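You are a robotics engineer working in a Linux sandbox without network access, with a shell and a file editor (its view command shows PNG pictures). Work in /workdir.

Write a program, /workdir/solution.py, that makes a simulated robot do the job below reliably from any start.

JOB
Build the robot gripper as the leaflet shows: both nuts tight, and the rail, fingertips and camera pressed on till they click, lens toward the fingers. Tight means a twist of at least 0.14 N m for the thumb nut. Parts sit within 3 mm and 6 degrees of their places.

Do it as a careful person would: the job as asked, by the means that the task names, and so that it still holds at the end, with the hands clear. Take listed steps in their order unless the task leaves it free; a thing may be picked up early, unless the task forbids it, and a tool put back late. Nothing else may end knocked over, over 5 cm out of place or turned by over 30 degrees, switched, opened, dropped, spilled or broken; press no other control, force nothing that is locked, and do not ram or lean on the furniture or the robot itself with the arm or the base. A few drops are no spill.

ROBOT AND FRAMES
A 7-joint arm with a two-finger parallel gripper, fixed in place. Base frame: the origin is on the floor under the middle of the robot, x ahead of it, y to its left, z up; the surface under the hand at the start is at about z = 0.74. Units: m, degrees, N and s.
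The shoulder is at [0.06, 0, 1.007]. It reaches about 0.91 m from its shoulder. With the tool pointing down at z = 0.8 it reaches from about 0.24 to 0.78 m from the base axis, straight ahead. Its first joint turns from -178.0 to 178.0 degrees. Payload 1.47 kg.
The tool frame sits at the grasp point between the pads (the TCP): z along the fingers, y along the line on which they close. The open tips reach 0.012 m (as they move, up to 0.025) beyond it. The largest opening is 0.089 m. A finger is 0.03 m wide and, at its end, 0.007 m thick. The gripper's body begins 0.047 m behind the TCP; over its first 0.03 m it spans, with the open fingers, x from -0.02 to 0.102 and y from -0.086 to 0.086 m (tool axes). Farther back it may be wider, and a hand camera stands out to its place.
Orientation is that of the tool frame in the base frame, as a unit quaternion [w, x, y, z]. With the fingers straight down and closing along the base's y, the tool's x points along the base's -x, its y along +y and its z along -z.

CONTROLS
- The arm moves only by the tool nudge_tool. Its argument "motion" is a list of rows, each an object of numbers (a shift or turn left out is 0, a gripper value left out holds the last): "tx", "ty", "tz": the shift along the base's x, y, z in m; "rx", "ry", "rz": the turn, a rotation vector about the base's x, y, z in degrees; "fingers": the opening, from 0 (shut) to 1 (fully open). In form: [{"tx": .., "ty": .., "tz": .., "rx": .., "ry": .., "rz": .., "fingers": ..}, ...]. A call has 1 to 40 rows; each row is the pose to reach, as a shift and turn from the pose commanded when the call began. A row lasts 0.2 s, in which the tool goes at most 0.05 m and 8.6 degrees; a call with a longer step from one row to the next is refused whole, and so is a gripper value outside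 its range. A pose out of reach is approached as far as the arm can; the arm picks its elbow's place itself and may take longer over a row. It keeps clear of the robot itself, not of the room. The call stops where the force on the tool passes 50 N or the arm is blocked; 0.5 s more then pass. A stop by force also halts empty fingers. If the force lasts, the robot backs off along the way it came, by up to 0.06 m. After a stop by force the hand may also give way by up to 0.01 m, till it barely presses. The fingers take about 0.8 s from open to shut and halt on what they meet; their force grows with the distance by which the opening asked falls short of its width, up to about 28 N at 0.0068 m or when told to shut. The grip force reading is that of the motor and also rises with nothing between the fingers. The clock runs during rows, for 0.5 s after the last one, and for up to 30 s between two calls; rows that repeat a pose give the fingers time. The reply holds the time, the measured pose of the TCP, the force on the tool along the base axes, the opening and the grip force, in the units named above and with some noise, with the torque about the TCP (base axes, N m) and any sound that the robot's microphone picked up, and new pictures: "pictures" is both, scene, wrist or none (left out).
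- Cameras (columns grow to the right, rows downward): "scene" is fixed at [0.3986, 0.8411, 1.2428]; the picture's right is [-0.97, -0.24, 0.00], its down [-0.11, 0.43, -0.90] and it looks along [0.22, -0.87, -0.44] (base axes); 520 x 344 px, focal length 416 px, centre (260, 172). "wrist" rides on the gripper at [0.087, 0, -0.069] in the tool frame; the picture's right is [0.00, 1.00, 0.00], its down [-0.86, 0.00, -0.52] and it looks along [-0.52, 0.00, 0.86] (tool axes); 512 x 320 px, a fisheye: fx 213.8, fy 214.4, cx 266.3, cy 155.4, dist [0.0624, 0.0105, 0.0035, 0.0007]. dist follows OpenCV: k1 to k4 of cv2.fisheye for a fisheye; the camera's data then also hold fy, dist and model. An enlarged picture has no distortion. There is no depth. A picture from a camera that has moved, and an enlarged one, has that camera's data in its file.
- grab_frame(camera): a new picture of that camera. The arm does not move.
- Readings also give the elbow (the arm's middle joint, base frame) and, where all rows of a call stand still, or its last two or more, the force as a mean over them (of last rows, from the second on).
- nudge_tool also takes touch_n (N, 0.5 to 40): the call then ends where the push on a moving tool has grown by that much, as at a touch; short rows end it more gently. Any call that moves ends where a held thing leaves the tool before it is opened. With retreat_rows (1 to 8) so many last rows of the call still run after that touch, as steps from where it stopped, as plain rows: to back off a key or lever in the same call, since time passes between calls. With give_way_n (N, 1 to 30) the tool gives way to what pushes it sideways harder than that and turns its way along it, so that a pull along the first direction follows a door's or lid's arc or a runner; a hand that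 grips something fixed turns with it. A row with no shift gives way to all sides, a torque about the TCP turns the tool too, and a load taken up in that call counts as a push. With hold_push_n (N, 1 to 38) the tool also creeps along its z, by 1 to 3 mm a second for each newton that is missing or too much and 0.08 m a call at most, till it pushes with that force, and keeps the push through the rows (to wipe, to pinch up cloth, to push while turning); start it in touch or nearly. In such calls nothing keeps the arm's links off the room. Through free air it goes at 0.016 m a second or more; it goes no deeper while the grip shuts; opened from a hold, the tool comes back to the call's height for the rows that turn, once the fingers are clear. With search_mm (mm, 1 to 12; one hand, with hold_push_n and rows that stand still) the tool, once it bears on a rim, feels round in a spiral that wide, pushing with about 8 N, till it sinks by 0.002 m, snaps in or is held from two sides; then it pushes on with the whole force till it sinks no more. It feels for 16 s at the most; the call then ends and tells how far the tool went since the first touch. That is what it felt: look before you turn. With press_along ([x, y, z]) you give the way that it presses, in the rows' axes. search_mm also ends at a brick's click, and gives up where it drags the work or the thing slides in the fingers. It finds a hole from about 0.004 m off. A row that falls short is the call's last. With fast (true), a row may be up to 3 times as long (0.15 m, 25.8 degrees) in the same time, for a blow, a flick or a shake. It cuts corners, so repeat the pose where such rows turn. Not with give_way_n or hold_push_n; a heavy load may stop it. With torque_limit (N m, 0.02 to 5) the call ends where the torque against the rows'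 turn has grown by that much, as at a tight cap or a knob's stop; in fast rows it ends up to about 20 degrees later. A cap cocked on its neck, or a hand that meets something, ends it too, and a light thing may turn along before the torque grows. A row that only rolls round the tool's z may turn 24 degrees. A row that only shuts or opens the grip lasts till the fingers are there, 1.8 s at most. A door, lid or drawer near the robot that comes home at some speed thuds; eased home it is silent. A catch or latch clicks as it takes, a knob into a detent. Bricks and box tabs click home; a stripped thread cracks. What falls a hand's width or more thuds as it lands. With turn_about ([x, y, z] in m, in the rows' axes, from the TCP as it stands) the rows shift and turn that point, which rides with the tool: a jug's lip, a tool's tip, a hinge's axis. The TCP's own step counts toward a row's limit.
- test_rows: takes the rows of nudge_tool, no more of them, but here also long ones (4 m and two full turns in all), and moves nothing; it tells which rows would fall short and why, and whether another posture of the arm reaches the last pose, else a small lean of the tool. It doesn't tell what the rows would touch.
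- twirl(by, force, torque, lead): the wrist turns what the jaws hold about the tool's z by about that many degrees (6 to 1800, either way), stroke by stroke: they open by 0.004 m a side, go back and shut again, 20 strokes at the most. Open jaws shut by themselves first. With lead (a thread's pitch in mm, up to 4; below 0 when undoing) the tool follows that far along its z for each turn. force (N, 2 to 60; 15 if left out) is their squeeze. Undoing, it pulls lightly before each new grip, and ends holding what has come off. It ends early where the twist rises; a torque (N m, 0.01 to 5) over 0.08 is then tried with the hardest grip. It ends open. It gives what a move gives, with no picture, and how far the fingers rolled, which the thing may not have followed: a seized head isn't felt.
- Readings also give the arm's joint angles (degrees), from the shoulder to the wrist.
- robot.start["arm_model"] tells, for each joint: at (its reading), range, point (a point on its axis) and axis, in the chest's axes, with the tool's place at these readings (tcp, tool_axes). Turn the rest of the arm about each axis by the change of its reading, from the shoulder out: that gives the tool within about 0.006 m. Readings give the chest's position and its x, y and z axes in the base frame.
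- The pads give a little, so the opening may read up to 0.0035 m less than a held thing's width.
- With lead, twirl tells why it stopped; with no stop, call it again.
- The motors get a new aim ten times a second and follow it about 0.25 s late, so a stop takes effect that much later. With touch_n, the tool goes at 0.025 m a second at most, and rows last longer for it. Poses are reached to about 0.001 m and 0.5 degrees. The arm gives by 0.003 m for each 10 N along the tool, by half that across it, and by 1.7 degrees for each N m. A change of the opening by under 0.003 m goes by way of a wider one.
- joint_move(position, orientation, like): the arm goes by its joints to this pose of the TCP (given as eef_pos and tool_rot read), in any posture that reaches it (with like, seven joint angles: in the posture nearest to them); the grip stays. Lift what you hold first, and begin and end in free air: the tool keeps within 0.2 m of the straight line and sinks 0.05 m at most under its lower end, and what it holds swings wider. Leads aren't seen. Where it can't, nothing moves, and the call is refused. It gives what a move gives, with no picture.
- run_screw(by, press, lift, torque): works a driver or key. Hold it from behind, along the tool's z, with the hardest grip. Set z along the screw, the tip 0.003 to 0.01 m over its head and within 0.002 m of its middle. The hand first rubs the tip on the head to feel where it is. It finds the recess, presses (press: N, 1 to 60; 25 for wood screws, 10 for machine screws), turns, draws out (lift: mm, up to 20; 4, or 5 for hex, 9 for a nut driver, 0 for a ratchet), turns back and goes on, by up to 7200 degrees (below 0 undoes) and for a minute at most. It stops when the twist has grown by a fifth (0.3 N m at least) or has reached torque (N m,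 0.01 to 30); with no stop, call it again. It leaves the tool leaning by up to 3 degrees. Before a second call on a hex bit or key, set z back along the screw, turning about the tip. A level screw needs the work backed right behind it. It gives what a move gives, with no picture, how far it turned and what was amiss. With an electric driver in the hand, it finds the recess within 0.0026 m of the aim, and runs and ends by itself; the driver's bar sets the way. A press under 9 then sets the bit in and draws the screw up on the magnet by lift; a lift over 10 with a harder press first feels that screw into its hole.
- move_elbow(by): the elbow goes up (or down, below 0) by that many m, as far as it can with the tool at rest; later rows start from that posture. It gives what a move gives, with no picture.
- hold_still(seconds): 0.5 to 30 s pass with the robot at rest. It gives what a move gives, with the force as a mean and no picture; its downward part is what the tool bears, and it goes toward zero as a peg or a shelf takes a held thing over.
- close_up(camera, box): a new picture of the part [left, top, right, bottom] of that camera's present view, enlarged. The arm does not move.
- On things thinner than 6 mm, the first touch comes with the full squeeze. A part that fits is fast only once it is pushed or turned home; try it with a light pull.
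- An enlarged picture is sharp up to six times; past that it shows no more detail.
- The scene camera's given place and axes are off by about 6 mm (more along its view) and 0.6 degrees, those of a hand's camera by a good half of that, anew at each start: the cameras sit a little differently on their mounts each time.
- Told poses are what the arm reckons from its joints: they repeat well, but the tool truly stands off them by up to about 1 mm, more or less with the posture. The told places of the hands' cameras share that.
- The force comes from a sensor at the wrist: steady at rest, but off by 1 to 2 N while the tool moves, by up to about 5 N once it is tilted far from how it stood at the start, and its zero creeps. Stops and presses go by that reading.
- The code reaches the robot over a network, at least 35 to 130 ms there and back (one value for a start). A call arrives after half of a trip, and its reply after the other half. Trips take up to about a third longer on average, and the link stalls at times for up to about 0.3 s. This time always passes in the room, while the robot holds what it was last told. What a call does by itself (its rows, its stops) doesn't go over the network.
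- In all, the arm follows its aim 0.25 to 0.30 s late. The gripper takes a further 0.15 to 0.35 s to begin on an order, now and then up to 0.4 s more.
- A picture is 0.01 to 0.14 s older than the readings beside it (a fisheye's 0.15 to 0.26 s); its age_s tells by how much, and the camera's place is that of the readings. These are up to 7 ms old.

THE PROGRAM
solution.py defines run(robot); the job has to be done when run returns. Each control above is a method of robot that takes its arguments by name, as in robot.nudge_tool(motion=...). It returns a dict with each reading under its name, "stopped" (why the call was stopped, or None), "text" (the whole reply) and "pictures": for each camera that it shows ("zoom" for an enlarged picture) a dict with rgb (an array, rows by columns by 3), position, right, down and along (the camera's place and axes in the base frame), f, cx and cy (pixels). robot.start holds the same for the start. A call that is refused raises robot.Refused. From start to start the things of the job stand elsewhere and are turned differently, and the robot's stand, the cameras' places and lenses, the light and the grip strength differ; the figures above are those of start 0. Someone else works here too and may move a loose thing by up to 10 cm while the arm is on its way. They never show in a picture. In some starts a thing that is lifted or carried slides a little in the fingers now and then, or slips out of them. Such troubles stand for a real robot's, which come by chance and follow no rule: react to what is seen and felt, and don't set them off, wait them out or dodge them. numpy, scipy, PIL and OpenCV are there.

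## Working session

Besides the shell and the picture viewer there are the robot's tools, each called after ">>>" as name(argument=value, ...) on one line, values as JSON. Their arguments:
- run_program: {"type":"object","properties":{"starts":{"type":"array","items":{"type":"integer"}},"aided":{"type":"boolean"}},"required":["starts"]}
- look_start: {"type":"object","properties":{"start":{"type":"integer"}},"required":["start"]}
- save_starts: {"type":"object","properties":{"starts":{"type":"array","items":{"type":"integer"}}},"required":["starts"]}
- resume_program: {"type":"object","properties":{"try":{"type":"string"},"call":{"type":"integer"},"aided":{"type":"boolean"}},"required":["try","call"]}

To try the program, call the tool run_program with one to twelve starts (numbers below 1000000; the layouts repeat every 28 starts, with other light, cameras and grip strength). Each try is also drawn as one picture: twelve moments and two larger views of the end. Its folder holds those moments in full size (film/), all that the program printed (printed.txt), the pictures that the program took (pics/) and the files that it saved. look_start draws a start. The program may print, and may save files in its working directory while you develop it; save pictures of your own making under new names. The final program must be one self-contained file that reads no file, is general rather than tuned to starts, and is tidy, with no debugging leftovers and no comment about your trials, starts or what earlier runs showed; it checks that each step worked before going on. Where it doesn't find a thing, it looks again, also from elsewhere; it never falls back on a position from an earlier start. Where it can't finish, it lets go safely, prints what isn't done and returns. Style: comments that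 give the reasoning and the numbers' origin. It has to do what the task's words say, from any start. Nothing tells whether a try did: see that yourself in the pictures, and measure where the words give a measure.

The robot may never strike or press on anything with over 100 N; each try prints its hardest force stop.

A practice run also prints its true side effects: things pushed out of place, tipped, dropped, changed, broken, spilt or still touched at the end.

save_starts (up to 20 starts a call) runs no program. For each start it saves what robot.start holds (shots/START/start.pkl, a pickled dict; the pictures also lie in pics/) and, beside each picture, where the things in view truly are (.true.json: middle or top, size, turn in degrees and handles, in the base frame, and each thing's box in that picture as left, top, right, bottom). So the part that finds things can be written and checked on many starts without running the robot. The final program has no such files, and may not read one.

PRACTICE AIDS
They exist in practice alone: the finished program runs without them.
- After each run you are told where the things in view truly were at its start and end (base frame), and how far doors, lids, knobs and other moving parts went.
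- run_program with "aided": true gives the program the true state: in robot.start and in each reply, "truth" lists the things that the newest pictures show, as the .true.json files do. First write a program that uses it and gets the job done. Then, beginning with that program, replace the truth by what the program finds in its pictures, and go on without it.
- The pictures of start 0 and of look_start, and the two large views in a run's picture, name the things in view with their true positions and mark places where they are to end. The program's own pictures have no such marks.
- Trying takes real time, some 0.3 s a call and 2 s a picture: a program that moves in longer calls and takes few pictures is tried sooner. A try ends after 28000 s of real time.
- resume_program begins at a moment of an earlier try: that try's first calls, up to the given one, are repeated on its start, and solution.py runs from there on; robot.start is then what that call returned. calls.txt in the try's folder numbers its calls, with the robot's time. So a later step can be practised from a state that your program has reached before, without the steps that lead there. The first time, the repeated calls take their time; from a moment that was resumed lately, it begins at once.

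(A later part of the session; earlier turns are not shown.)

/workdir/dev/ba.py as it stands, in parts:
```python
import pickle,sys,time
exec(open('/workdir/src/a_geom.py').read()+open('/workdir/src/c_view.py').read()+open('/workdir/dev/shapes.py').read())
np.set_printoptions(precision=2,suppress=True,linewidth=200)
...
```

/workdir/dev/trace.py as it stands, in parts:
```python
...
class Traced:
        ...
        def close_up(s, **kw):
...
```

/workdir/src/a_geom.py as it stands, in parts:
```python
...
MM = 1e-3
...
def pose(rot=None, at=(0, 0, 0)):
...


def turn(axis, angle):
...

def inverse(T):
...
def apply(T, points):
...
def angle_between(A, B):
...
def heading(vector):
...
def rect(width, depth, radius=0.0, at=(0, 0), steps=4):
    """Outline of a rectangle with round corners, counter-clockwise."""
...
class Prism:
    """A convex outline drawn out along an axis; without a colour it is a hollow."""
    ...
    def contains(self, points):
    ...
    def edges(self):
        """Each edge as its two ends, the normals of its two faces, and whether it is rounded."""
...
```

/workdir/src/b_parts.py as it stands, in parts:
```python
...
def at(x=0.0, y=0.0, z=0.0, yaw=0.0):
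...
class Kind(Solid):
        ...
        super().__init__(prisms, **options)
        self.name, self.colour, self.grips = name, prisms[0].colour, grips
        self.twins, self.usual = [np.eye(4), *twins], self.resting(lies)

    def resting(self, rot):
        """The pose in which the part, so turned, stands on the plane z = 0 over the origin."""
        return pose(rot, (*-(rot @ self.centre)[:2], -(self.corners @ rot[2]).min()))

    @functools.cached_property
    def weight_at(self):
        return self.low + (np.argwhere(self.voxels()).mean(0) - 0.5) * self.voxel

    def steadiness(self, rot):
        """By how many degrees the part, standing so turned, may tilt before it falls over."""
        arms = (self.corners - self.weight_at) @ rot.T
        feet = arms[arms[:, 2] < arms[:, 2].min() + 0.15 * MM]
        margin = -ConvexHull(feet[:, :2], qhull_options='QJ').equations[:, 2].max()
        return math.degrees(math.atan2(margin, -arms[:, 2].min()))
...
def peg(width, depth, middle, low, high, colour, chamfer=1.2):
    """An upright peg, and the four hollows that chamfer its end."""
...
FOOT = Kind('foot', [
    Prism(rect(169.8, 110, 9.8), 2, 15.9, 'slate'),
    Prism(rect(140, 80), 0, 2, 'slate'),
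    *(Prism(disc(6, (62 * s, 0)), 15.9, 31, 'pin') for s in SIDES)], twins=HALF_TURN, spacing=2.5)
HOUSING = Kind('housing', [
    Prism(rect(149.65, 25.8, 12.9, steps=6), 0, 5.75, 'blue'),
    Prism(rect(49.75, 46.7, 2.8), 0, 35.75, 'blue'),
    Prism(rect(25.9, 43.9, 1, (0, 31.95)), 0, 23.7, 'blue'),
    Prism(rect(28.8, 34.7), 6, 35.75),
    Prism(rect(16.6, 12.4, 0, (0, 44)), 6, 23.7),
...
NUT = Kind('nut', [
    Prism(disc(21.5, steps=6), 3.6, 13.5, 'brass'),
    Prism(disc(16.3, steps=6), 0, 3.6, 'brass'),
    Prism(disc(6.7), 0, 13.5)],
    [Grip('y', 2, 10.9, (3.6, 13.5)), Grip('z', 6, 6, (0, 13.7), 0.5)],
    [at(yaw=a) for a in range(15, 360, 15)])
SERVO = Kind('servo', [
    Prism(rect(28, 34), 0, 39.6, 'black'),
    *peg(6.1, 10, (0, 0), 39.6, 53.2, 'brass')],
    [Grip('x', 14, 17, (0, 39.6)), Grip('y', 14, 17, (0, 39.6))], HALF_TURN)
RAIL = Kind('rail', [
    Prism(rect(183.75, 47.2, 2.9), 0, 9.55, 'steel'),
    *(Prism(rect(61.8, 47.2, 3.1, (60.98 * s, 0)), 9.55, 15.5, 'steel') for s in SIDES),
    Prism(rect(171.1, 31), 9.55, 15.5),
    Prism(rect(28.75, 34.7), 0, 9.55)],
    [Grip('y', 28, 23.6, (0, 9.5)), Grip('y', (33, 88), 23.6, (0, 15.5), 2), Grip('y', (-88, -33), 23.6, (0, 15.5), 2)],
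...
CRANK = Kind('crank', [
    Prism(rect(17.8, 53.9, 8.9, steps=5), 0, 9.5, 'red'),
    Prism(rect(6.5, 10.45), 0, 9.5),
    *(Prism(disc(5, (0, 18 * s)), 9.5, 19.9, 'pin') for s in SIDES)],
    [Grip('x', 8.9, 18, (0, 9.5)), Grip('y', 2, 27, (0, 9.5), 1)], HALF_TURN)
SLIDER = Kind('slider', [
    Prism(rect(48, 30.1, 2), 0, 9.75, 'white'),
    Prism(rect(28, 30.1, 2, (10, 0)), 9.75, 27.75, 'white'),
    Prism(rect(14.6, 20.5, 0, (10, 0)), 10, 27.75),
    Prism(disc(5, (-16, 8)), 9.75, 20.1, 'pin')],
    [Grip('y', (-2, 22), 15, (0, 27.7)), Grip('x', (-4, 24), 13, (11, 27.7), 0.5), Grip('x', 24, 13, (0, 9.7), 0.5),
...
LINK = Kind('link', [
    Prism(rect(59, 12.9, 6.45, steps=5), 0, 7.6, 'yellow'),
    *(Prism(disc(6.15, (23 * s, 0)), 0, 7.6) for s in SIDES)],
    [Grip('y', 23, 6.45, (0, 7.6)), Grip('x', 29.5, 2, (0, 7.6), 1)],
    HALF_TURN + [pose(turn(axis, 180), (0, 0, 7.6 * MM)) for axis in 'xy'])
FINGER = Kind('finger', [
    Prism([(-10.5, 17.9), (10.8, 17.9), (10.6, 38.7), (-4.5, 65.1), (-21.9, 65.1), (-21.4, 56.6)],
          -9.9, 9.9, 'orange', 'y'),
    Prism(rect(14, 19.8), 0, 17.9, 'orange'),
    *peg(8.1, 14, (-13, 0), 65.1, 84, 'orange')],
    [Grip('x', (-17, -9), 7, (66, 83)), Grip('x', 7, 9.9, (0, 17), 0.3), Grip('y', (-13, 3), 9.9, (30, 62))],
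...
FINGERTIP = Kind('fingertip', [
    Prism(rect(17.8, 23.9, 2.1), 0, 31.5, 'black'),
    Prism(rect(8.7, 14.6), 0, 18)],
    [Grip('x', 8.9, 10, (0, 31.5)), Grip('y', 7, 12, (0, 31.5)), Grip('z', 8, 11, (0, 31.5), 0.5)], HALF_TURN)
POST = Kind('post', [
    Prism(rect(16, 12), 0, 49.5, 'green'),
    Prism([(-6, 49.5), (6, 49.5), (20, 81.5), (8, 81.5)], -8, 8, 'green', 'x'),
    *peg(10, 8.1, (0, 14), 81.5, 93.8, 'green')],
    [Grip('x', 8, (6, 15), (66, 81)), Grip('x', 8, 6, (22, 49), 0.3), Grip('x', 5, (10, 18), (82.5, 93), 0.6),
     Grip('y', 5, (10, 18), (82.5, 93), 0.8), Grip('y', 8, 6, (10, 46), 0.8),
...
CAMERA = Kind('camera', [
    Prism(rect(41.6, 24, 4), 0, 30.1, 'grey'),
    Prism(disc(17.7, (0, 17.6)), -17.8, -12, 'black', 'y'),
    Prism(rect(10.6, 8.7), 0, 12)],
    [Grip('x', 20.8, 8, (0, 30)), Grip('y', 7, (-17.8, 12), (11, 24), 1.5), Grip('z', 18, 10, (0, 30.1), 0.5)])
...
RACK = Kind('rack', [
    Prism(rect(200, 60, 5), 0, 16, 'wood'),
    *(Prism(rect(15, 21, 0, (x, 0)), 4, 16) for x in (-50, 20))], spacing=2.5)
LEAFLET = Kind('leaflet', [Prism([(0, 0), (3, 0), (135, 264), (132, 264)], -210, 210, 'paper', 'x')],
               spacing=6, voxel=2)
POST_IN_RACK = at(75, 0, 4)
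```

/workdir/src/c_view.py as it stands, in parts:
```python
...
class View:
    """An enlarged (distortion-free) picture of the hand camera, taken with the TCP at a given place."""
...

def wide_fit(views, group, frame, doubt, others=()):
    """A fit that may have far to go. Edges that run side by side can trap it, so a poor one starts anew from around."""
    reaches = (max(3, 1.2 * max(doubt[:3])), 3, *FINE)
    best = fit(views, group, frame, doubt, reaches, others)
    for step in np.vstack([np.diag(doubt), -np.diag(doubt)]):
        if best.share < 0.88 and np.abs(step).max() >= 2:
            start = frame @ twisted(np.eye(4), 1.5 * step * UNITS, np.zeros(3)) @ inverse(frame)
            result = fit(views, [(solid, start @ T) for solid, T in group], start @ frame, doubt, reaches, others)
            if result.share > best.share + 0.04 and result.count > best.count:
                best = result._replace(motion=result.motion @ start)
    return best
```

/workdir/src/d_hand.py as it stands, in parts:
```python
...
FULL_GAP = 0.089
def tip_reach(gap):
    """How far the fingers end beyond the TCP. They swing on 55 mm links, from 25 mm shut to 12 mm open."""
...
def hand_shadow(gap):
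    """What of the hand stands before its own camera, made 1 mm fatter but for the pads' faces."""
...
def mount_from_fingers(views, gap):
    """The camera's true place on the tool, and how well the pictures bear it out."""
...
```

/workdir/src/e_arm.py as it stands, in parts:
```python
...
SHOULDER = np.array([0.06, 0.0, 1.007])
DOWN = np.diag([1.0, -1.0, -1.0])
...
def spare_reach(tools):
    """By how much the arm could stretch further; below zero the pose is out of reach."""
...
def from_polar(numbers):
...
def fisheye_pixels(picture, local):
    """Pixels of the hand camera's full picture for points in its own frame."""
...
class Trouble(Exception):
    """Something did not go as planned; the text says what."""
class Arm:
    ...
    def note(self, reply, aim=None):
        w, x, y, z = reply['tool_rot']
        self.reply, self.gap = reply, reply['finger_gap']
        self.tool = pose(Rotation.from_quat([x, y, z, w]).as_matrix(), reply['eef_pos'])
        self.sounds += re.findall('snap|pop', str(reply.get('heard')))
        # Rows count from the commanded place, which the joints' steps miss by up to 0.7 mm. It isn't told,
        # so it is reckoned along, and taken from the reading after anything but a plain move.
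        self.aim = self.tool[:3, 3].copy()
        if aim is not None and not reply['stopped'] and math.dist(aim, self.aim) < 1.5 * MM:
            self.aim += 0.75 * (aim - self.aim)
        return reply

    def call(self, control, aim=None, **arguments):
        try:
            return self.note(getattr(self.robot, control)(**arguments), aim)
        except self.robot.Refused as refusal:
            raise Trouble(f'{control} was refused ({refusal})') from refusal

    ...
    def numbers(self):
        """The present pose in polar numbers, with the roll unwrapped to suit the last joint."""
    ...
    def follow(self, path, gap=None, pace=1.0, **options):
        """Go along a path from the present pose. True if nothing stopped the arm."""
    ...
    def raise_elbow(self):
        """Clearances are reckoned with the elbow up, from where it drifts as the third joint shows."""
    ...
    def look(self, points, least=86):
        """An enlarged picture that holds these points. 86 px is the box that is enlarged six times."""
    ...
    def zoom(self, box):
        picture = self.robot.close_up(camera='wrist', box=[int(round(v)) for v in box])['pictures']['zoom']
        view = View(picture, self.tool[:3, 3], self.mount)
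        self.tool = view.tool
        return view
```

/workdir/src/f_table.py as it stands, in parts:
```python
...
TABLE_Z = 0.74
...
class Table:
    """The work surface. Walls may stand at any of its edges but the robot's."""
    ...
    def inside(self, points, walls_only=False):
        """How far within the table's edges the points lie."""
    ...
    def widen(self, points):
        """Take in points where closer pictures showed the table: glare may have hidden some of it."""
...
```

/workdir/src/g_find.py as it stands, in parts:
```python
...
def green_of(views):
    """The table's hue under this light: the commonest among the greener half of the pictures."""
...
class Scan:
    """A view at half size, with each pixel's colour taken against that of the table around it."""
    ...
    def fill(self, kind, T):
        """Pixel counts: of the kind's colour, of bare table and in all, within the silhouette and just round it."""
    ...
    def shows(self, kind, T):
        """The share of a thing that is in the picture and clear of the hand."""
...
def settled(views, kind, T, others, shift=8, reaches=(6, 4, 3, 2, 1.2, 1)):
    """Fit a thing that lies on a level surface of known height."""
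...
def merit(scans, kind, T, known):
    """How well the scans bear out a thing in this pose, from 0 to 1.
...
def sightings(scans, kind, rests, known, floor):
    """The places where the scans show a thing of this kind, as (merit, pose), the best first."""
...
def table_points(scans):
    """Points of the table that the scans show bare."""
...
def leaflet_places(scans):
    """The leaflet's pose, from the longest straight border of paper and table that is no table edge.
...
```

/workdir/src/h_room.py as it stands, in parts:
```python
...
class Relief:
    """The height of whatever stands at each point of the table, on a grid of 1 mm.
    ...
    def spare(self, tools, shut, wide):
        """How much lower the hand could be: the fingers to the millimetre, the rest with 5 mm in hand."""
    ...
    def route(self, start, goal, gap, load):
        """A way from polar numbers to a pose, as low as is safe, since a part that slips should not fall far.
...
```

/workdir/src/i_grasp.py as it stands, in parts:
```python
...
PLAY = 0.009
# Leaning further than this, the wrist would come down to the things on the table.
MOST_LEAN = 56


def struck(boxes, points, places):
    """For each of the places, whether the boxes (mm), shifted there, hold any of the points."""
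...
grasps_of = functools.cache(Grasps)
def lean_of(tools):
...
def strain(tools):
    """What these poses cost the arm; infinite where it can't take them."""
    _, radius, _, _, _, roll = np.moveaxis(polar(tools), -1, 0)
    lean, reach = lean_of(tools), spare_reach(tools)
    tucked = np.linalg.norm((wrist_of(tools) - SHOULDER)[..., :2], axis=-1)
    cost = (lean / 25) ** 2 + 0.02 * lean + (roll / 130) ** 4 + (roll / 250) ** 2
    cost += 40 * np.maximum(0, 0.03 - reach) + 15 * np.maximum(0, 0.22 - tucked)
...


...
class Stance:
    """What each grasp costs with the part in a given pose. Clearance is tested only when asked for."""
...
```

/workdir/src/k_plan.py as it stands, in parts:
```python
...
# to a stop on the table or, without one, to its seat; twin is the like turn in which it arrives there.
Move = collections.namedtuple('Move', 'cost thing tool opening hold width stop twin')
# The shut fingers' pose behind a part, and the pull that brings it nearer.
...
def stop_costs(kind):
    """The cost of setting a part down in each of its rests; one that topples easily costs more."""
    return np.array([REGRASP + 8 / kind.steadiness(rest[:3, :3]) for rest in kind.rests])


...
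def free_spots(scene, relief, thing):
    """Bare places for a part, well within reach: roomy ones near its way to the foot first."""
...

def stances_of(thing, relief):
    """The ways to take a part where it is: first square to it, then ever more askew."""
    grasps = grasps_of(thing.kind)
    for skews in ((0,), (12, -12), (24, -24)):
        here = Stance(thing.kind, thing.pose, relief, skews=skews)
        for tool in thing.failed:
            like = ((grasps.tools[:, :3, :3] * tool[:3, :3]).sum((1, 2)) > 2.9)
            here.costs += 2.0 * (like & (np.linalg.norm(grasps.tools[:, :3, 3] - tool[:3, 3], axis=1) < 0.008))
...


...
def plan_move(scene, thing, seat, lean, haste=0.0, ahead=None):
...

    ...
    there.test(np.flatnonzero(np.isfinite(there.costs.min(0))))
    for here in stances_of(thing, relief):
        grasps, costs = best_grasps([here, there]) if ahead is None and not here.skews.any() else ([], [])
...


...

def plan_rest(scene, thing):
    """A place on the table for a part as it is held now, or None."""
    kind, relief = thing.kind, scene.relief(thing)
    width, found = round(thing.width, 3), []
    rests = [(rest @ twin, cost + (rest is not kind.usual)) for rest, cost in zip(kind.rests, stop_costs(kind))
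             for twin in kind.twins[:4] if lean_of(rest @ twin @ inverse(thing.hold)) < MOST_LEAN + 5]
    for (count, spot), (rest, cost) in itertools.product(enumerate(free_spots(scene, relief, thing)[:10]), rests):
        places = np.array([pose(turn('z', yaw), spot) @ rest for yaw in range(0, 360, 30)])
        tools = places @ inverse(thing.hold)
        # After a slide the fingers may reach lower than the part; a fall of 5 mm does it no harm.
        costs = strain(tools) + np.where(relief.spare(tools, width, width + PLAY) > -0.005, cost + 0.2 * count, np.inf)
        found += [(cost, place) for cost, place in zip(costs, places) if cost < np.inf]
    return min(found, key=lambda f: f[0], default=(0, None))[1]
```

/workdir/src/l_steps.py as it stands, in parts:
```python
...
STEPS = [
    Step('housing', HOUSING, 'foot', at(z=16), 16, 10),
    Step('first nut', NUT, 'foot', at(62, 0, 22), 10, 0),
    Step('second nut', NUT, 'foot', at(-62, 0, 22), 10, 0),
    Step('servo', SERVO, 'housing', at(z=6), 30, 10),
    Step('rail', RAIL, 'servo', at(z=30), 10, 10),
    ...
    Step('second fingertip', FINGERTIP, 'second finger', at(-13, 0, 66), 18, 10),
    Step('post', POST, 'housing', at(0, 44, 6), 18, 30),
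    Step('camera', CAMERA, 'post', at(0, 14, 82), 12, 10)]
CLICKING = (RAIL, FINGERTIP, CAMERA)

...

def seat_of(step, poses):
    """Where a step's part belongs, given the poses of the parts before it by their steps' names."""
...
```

View /tmp/a.png

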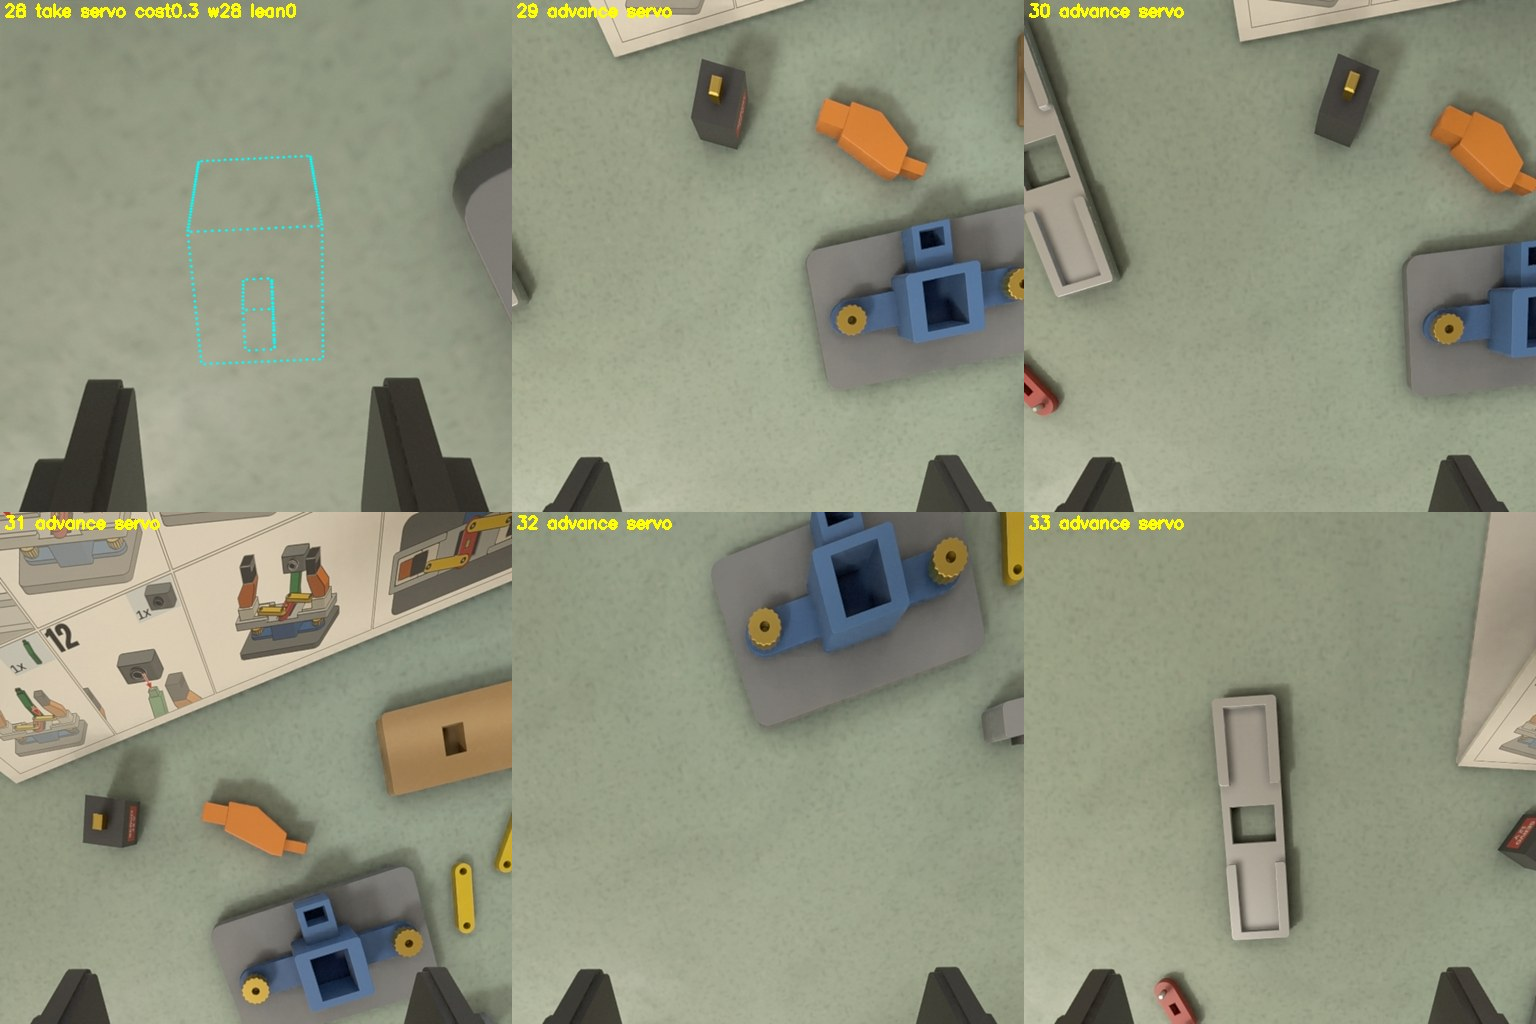

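```bash
cd /workdir && cp -r src /tmp/src_016 && python - <<'E'
import re
def sub(f,a,b,n=1):
    s=open('src/'+f).read(); assert s.count(a)>=1,(f,a); assert n!=1 or s.count(a)==1,(f,a,s.count(a)); open('src/'+f,'w').write(s.replace(a,b))
# parts
sub('b_parts.py',"""    Prism([(-10.5, 17.9), (10.8, 17.9), (10.6, 38.7), (-4.5, 65.1), (-21.9, 65.1), (-21.4, 56.6)],
          -9.9, 9.9, 'orange', 'y'),
    Prism(rect(14, 19.8), 0, 17.9, 'orange'),
    *peg(8.1, 14, (-13, 0), 65.1, 84, 'orange')],""","""    Prism([(-10.7, 18), (10.6, 18), (10.9, 38.6), (-4.4, 65.1), (-21.7, 65.1), (-21.45, 56.9)], -9.9, 9.9, 'orange', 'y'),
    Prism(rect(14, 19.8), 0, 18, 'orange'),
    *peg(8.1, 14, (-12.9, 0), 65.1, 84, 'orange')],""")
sub('b_parts.py',"""    @functools.cached_property
    def weight_at(self):""","""    def flipped(self, T):
        \"\"\"The pose turned end for end in each of three ways; all of them fill the same box.\"\"\"
        return [T @ pose(turn(axis, 180), self.centre - turn(axis, 180) @ self.centre) for axis in 'xyz']

    @functools.cached_property
    def weight_at(self):""")
# arm
sub('e_arm.py',"""        self.sounds += re.findall('snap|pop', str(reply.get('heard')))
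""","""        self.hear(reply)
""")
sub('e_arm.py',"""    def call(self, control""","""    def hear(self, reply):
        \"\"\"A catch snaps as it takes, and pops as it lets go.\"\"\"
        self.sounds += re.findall('snap|pop', str(reply.get('heard')))

    def call(self, control""")
sub('e_arm.py',"""        picture = self.robot.close_up(camera='wrist', box=[int(round(v)) for v in box])['pictures']['zoom']
        view = View(picture, self.tool[:3, 3], self.mount)
""","""        reply = self.robot.close_up(camera='wrist', box=[int(round(v)) for v in box])
        self.hear(reply)
        view = View(reply['pictures']['zoom'], self.tool[:3, 3], self.mount)
""")
# grasp
sub('i_grasp.py',"""MOST_LEAN = 56
""","""MOST_LEAN = 56
# From this far back along the fingers (mm) the camera sees a part past the fingertips.
HOVER = 55
""")
sub('i_grasp.py','''    """What these poses cost the arm; infinite where it can't take them."""''','''    """What these poses cost the arm; infinite where it can't take them, or can't hover behind them."""''')
sub('i_grasp.py',"lean, reach = lean_of(tools), spare_reach(tools)","lean, reach = lean_of(tools), np.minimum(spare_reach(tools), spare_reach(tools @ at(z=-HOVER)) + 0.002)")
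# plan
sub('k_plan.py',"""Move = collections.namedtuple('Move', 'cost thing tool opening hold width stop twin')""","""Move = collections.namedtuple('Move', 'cost thing tool opening hold width stop twin')""")
sub('k_plan.py',"REGRASP + 8 / kind.steadiness(rest[:3, :3])","REGRASP + (10 / kind.steadiness(rest[:3, :3])) ** 2")
sub('k_plan.py','''def stances_of(thing, relief):
    """The ways to take a part where it is: first square to it, then ever more askew."""
    grasps = grasps_of(thing.kind)
    for skews in ((0,), (12, -12), (24, -24)):
        here = Stance(thing.kind, thing.pose, relief, skews=skews)
        for tool in thing.failed:
''','''def stances_of(thing, relief, failed):
    """The ways to take a part where it is: first square to it, then ever more askew. Grasps like failed ones cost more."""
    grasps = grasps_of(thing.kind)
    for skews in ((0,), (12, -12), (24, -24)):
        here = Stance(thing.kind, thing.pose, relief, skews=skews)
        for tool in failed:
''')
sub('k_plan.py',"for here in stances_of(thing, relief):","for here in stances_of(thing, relief, scene.failed[kind]):")
s=open('src/k_plan.py').read(); i=s.index('def plan_rest')
open('src/k_plan.py','w').write(s[:i]+'''def plan_rest(scene, thing):
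    """A place on the table for a part as it is held now: in one of its rests, or else just as it hangs."""
    kind, relief = thing.kind, scene.relief(thing)
    width, found = round(thing.width, 3), []
    rests = [(rest @ twin, cost + (rest is not kind.usual)) for rest, cost in zip(kind.rests, stop_costs(kind))
             for twin in kind.twins[:4] if lean_of(rest @ twin @ inverse(thing.hold)) < MOST_LEAN + 5]
    rests.append((kind.resting(DOWN @ thing.hold[:3, :3]), 25))
    for (count, spot), (rest, cost) in itertools.product(enumerate(free_spots(scene, relief, thing)[:10]), rests):
        places = np.array([pose(turn('z', yaw), spot) @ rest for yaw in range(0, 360, 30)])
        tools = places @ inverse(thing.hold)
        # After a slide the fingers may reach lower than the part, which then has to fall the rest of the way.
        falls = np.maximum(0, -relief.spare(tools, width, width + PLAY))
        found += zip(strain(tools) + cost + 0.2 * count + 1000 * falls, places)
    cost, place = min(found, key=lambda f: f[0], default=(np.inf, None))
    if cost == np.inf:
        raise Trouble(f'there is no place to set the {kind.name} down')
    return place
''')
sub('l_steps.py',"at(0, 44, 6), 18, 30)","at(0, 44, 6), 18, 50)")
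sub('l_steps.py',"CLICKING = (RAIL","STEP_NAMED = {step.name: step for step in STEPS}\nCLICKING = (RAIL")
sub('l_steps.py','''def seat_of(''','''def hosts_of(name):
    """The names of the parts that a step's part sits on."""
    step = STEP_NAMED.get(name)
    return [step.host, *['crank'] * (step.kind is LINK)] if step else []


def bearers_of(name):
    """The name itself and those of all the parts beneath it."""
    return {name}.union(*map(bearers_of, hosts_of(name)))


def seat_of(''')
E
cat > src/j_scene.py <<'E'


# ---------------------------------------------------------------------------
# What is where on the table
# ---------------------------------------------------------------------------

KIT = {FOOT: 1, RACK: 1, RAIL: 1, HOUSING: 1, FINGER: 2, LINK: 2, CRANK: 1, POST: 1, SERVO: 1, SLIDER: 2,
       CAMERA: 1, FINGERTIP: 2, NUT: 2}
# Large things are sought first, so that small ones of a like colour aren't sought within them.
# Kinds of one tier compete for what they both resemble.
TIERS = ((FOOT, RACK), (RAIL, HOUSING, FINGER, LINK, CRANK, POST, SERVO), (SLIDER, CAMERA, FINGERTIP, NUT))
# True parts score about 0.75 to 0.95, and things that only resemble them about 0.5.
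SURE = 0.62
# From close by, 0.75 to 1 of a part's edges are borne out, and about 0.3 where it is not.
SEEN = 0.58
# How far a loose part may be off its known pose (mm, degrees): flat on a surface, in the rack's slot, or tilted.
LEVEL, IN_SLOT, TILTED = (4, 4, 0.02, 0.02, 0.02, 5), (3, 3, 0.02, 2, 2, 3), (2, 2, 1.5, 3, 3, 4)


class Thing:
    def __init__(self, kind, T, doubt=LEVEL):
        self.kind, self.pose, self.doubt = kind, T, doubt
        # A part that was lost and found again may lie any way round.
        self.built = self.strayed = False
        # While it is held: its pose in the tool frame and the fingers' gap.
        self.hold = self.width = None

    @property
    def middle(self):
        return apply(self.pose, self.kind.centre)

    @property
    def corners(self):
        return apply(self.pose, self.kind.corners)


class Scene:
    """The things on the table, and the looking that keeps their places true."""

    def __init__(self, arm, pictures):
        self.arm, self.table = arm, Table(pictures)
        self.things, self.held, self.green, self.calibrated = [], None, None, False
        # Things that are missing, in their last known poses.
        self.lost = []
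        # Places that seemed bare but would not take a part, and for each kind the grasps that have failed.
        self.blocked, self.failed = [], collections.defaultdict(list)
        self.cells = np.array(list(itertools.product(np.arange(0, 1.05, 0.02), np.arange(-1, 1, 0.02), [TABLE_Z])))

    def of(self, kind):
        return [thing for thing in self.things if thing.kind is kind]

    def shapes(self, *without):
        if self.held:
            self.held.pose = self.arm.tool @ self.held.hold
        return [(thing.kind, thing.pose) for thing in self.things if thing not in without]

    def relief(self, *without):
        """What the hand must keep clear of. Till a lost thing has been sought, that includes its last place."""
        return Relief(self.shapes(self.held, *without) + [(thing.kind, thing.pose) for thing in self.lost], self.table)

    def missing(self):
        return [kind for kind, count in KIT.items() if len(self.of(kind)) < count]

    def loose(self, kind=None):
        return [thing for thing in (self.of(kind) if kind else self.things)
                if thing.kind.grips and not thing.built and thing is not self.held]

    def around(self, *things):
        """All that may hide these things from the hand camera."""
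        return [(hand_shadow(self.arm.gap), self.arm.tool), *self.shapes(*things)]

    def poised(self, point, gap, yaws):
        """The easiest pose of the hand, at one of these yaws, that has its fingertips at a point; or None."""
        outward = heading(point - SHOULDER)
        tools = np.array([pose(turn('z', outward) @ turn('y', -lean) @ turn('z', yaw - outward) @ DOWN, point)
                          for lean in (0, 12, 24) for yaw in yaws]) @ at(z=-tip_reach(gap) / MM)
        costs = strain(tools) + np.where(self.relief().spare(tools, gap, gap) > 0.004, 0, np.inf)
        return tools[costs.argmin()] if costs.min() < np.inf else None

    def travel(self, goal, gap=None):
        """Go to a pose in free air, round and over the things. The gap is set on the way."""
        arm, held = self.arm, self.held
        load = apply(held.hold, held.kind.points[::4]) if held else np.zeros((0, 3))
        for _ in range(2):
            arm.raise_elbow()
            path = self.relief().route(arm.numbers(), goal, max(arm.gap, gap or 0), load)
            if path is None:
                raise Trouble('there is no free way for the hand')
            arrived = arm.follow(path, gap, 0.8 if held else 1.0)
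            self.check_hold()
            if not arrived:
                raise Trouble(f'the arm was {arm.reply["stopped"]}')
            if math.dist(arm.tool[:3, 3], goal[:3, 3]) < 0.004 and angle_between(arm.tool, goal) < 2:
                return
        raise Trouble('the arm fell short of its goal')

    def check_hold(self):
        """Make sure that a held part is still there. The pads give by up to 3.5 mm."""
        arm, held = self.arm, self.held
        if held and (arm.gap < held.width - 0.0045 or 'left the tool' in str(arm.reply['stopped'])):
            held.pose = arm.tool @ held.hold
            self.lose(held)
            raise Trouble(f'the {held.kind.name} left the fingers')

    def locate(self, thing):
        """Measure a loose thing's pose from where the hand hovers. If it isn't there, it counts as lost."""
        kind = thing.kind
        view = self.arm.look(thing.corners, 130)
        longest = np.argmax((kind.high - kind.low) * np.linalg.norm(thing.pose[:2, :3], axis=0))
        frame = pose(turn('z', heading(thing.pose[:3, longest])), thing.middle)
        doubt = (*thing.doubt[:5], 0.02 if kind is NUT and abs(thing.pose[2, 2]) > 0.99 else thing.doubt[5])
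        starts = [thing.pose, *(kind.flipped(thing.pose) if thing.strayed else ())]
        fits = [wide_fit([view], [(kind, T)], frame, doubt, self.around(thing)) for T in starts]
        # A part that is the other way round has to explain clearly more edges.
        best = np.argmax([evidence(result) + 4 * (k == 0) for k, result in enumerate(fits)])
        if fits[best].share < SEEN:
            self.lose(thing)
            raise Trouble(f'the {kind.name} is not where it was')
        thing.pose = fits[best].motion @ starts[best]

    def lose(self, thing):
        self.things.remove(thing)
        self.lost.append(thing)
        if thing is self.held:
            self.held = None

    def scan(self, view):
        return Scan(view, self.green, self.arm.gap)

    def floor(self, point):
        """The height at which a loose part would lie here: on the table, the foot or the rack."""
        for thing in self.of(FOOT) + self.of(RACK):
            plate = thing.kind.prisms[0]
            if plate.contains(apply(inverse(thing.pose), [[*point[:2], thing.pose[2, 3] + 5 * MM]]))[0]:
                return thing.pose[2, 3] + plate.high
        return TABLE_Z if self.table.inside(point) > 0.025 else None

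    def candidates(self, scans, kind, any_way):
        """Things of this kind that the scans may show, each with its merit."""
        rests = kind.rests if any_way and kind not in (FOOT, RACK) else [kind.usual]
        if kind is POST and self.of(RACK):
            # The post stands nowhere but in its slot, where the rack hides its lower end.
            slots = [self.of(RACK)[0].pose @ end @ POST_IN_RACK @ way for end in FOOT.twins for way in FOOT.twins]
            poses = [settled([s.view for s in scans], POST, T, self.shapes(), 5, (6, 4, 3, 2, 1.5))[0] for T in slots]
            found = [(merit(scans, POST, T, self.shapes()), Thing(POST, T, IN_SLOT)) for T in poses]
            if max(score for score, _ in found) > SURE:
                return found
            return [(score, Thing(POST, T)) for score, T in sightings(scans, POST, rests, self.shapes(), self.floor)
                    if T[2, 2] < 0.9 or T[2, 3] < TABLE_Z + 0.008]
        return [(score, Thing(kind, T)) for score, T in sightings(scans, kind, rests, self.shapes(), self.floor)]

    def detect(self, scans, any_way):
        """Add those of the missing things that the scans show: laid out as usual, or lying in any way."""
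        for tier in TIERS:
            found = [f for kind in tier if kind in self.missing() for f in self.candidates(scans, kind, any_way)]
            for score, new in sorted(found, key=lambda f: -f[0]):
                free = all(np.linalg.norm(new.middle - thing.middle) > 0.014 for thing in self.things)
                if score > SURE and free and new.kind in self.missing():
                    new.strayed = any_way
                    self.things.append(new)

    def overview(self, interest):
        """Take a picture from high up, from where it shows most of the cells of interest; they count less after it."""
        arm, here = self.arm, self.arm.numbers()
        middle = np.array([arm.lens['cx'], 105])
        best = []
        # Leaning by 18 degrees, the upper part of the camera's picture looks straight down from 0.3 m.
        stands = ((0.3, 18), (0.42, 18), (0.55, 18), (0.67, 20), (0.7, 28))
        for bearing, (radius, lean) in itertools.product(range(-84, 85, 6), stands):
            tool = from_polar((bearing, radius, 0.978, lean, 0, 0))
            if self.table.inside(apply(tool, [[0, 0, 0], [0.108, 0, -0.06]]), walls_only=True).min() > 0.11:
                pixels = fisheye_pixels(arm.lens, apply(inverse(tool @ arm.mount), self.cells))
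                shown = np.clip((92 - np.abs(pixels - middle + (0, 8)).max(1)) / 20, 0, 1)
                way = abs(bearing - here[0]) / 60 + abs(radius - here[1])
                best.append((interest @ shown / (1 + 0.35 * way), tool, shown))
        _, tool, shown = max(best, key=lambda b: b[0])
        interest *= 1 - 0.9 * shown
        self.travel(tool, None if self.held else FULL_GAP)
        if not self.calibrated:
            x = arm.lens['cx']
            mount, share = mount_from_fingers([arm.zoom([x + a, 165, x + a + 120, 285]) for a in (-140, 20)], arm.gap)
            if share > 0.8:
                arm.mount, self.calibrated = mount, True
        return arm.zoom([*(middle - 105), *(middle + 105)])

    def open_cells(self):
        """The cells where a part could lie within the arm's reach."""
        radius = np.linalg.norm((self.cells - SHOULDER)[:, :2], axis=1)
        free = (self.table.inside(self.cells) > 0.03) & (radius > 0.22) & (radius < 0.9)
        for leaflet in self.of(LEAFLET):
            x, y, _ = apply(inverse(leaflet.pose), self.cells).T
            free &= (np.abs(x) > 0.21) | (y < 0)
        return free

    def survey(self):
        """Find all the things, looking on from other places while any is missing."""
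        # Parts are seldom laid out at the very edge, so that is looked at last.
        interest = np.clip(self.table.inside(self.cells) / 0.15, 0.2, 1) ** 2
        views = []
        for _ in range(24):
            wanted = interest * self.open_cells()
            views.append(self.overview(wanted))
            interest = np.where(self.open_cells(), wanted, interest)
            if wanted.sum() < 0.3 * self.open_cells().sum() and self.calibrated:
                self.green = green_of(views)
                for view in views:
                    view.place(self.arm.mount)
                scans = [self.scan(view) for view in views]
                self.table.widen(table_points(scans))
                self.things = [Thing(LEAFLET, T) for T in leaflet_places(scans)]
                self.detect(scans, any_way=False)
                if len(views) > 14:
                    self.detect(scans, any_way=True)
                if not self.missing() and (self.of(LEAFLET) or len(views) > 14):
                    return

    def search(self):
        """Look for the missing things, first where they were last and then ever further away."""
        hints = np.array([thing.middle for thing in self.lost] or [self.arm.tool[:3, 3]])
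        distance = np.linalg.norm(self.cells[:, None, :2] - hints[:, :2], axis=2).min(1)
        interest = self.open_cells() * (np.exp(-(distance / 0.09) ** 2) + 0.03 / (1 + (distance / 0.2) ** 2))
        scans = []
        while self.missing() and len(scans) < 12:
            scans.append(self.scan(self.overview(interest)))
            self.review(scans[-1])
            self.detect(scans[-3:], any_way=True)
        self.lost = [thing for thing in self.lost if thing.kind in self.missing()]

    def review(self, scan):
        """Strike out loose things where the scan shows bare table in their place."""
        for thing in self.loose():
            _, bare, whole = scan.fill(thing.kind, thing.pose)[0]
            if bare > 0.3 * whole and scan.shows(thing.kind, thing.pose) > 0.7:
                self.lose(thing)
E
python - <<'E'
f='/workdir/src/c_view.py'; s=open(f).read()
s=s.replace('''def wide_fit(''','''def evidence(result):
    """The edge points that a fit explains, less half of those that it expects."""
    return result.count * (1 - 0.5 / max(result.share, 0.01))


def wide_fit(''')
open(f,'w').write(s)
E
```

```text
(no output)
```

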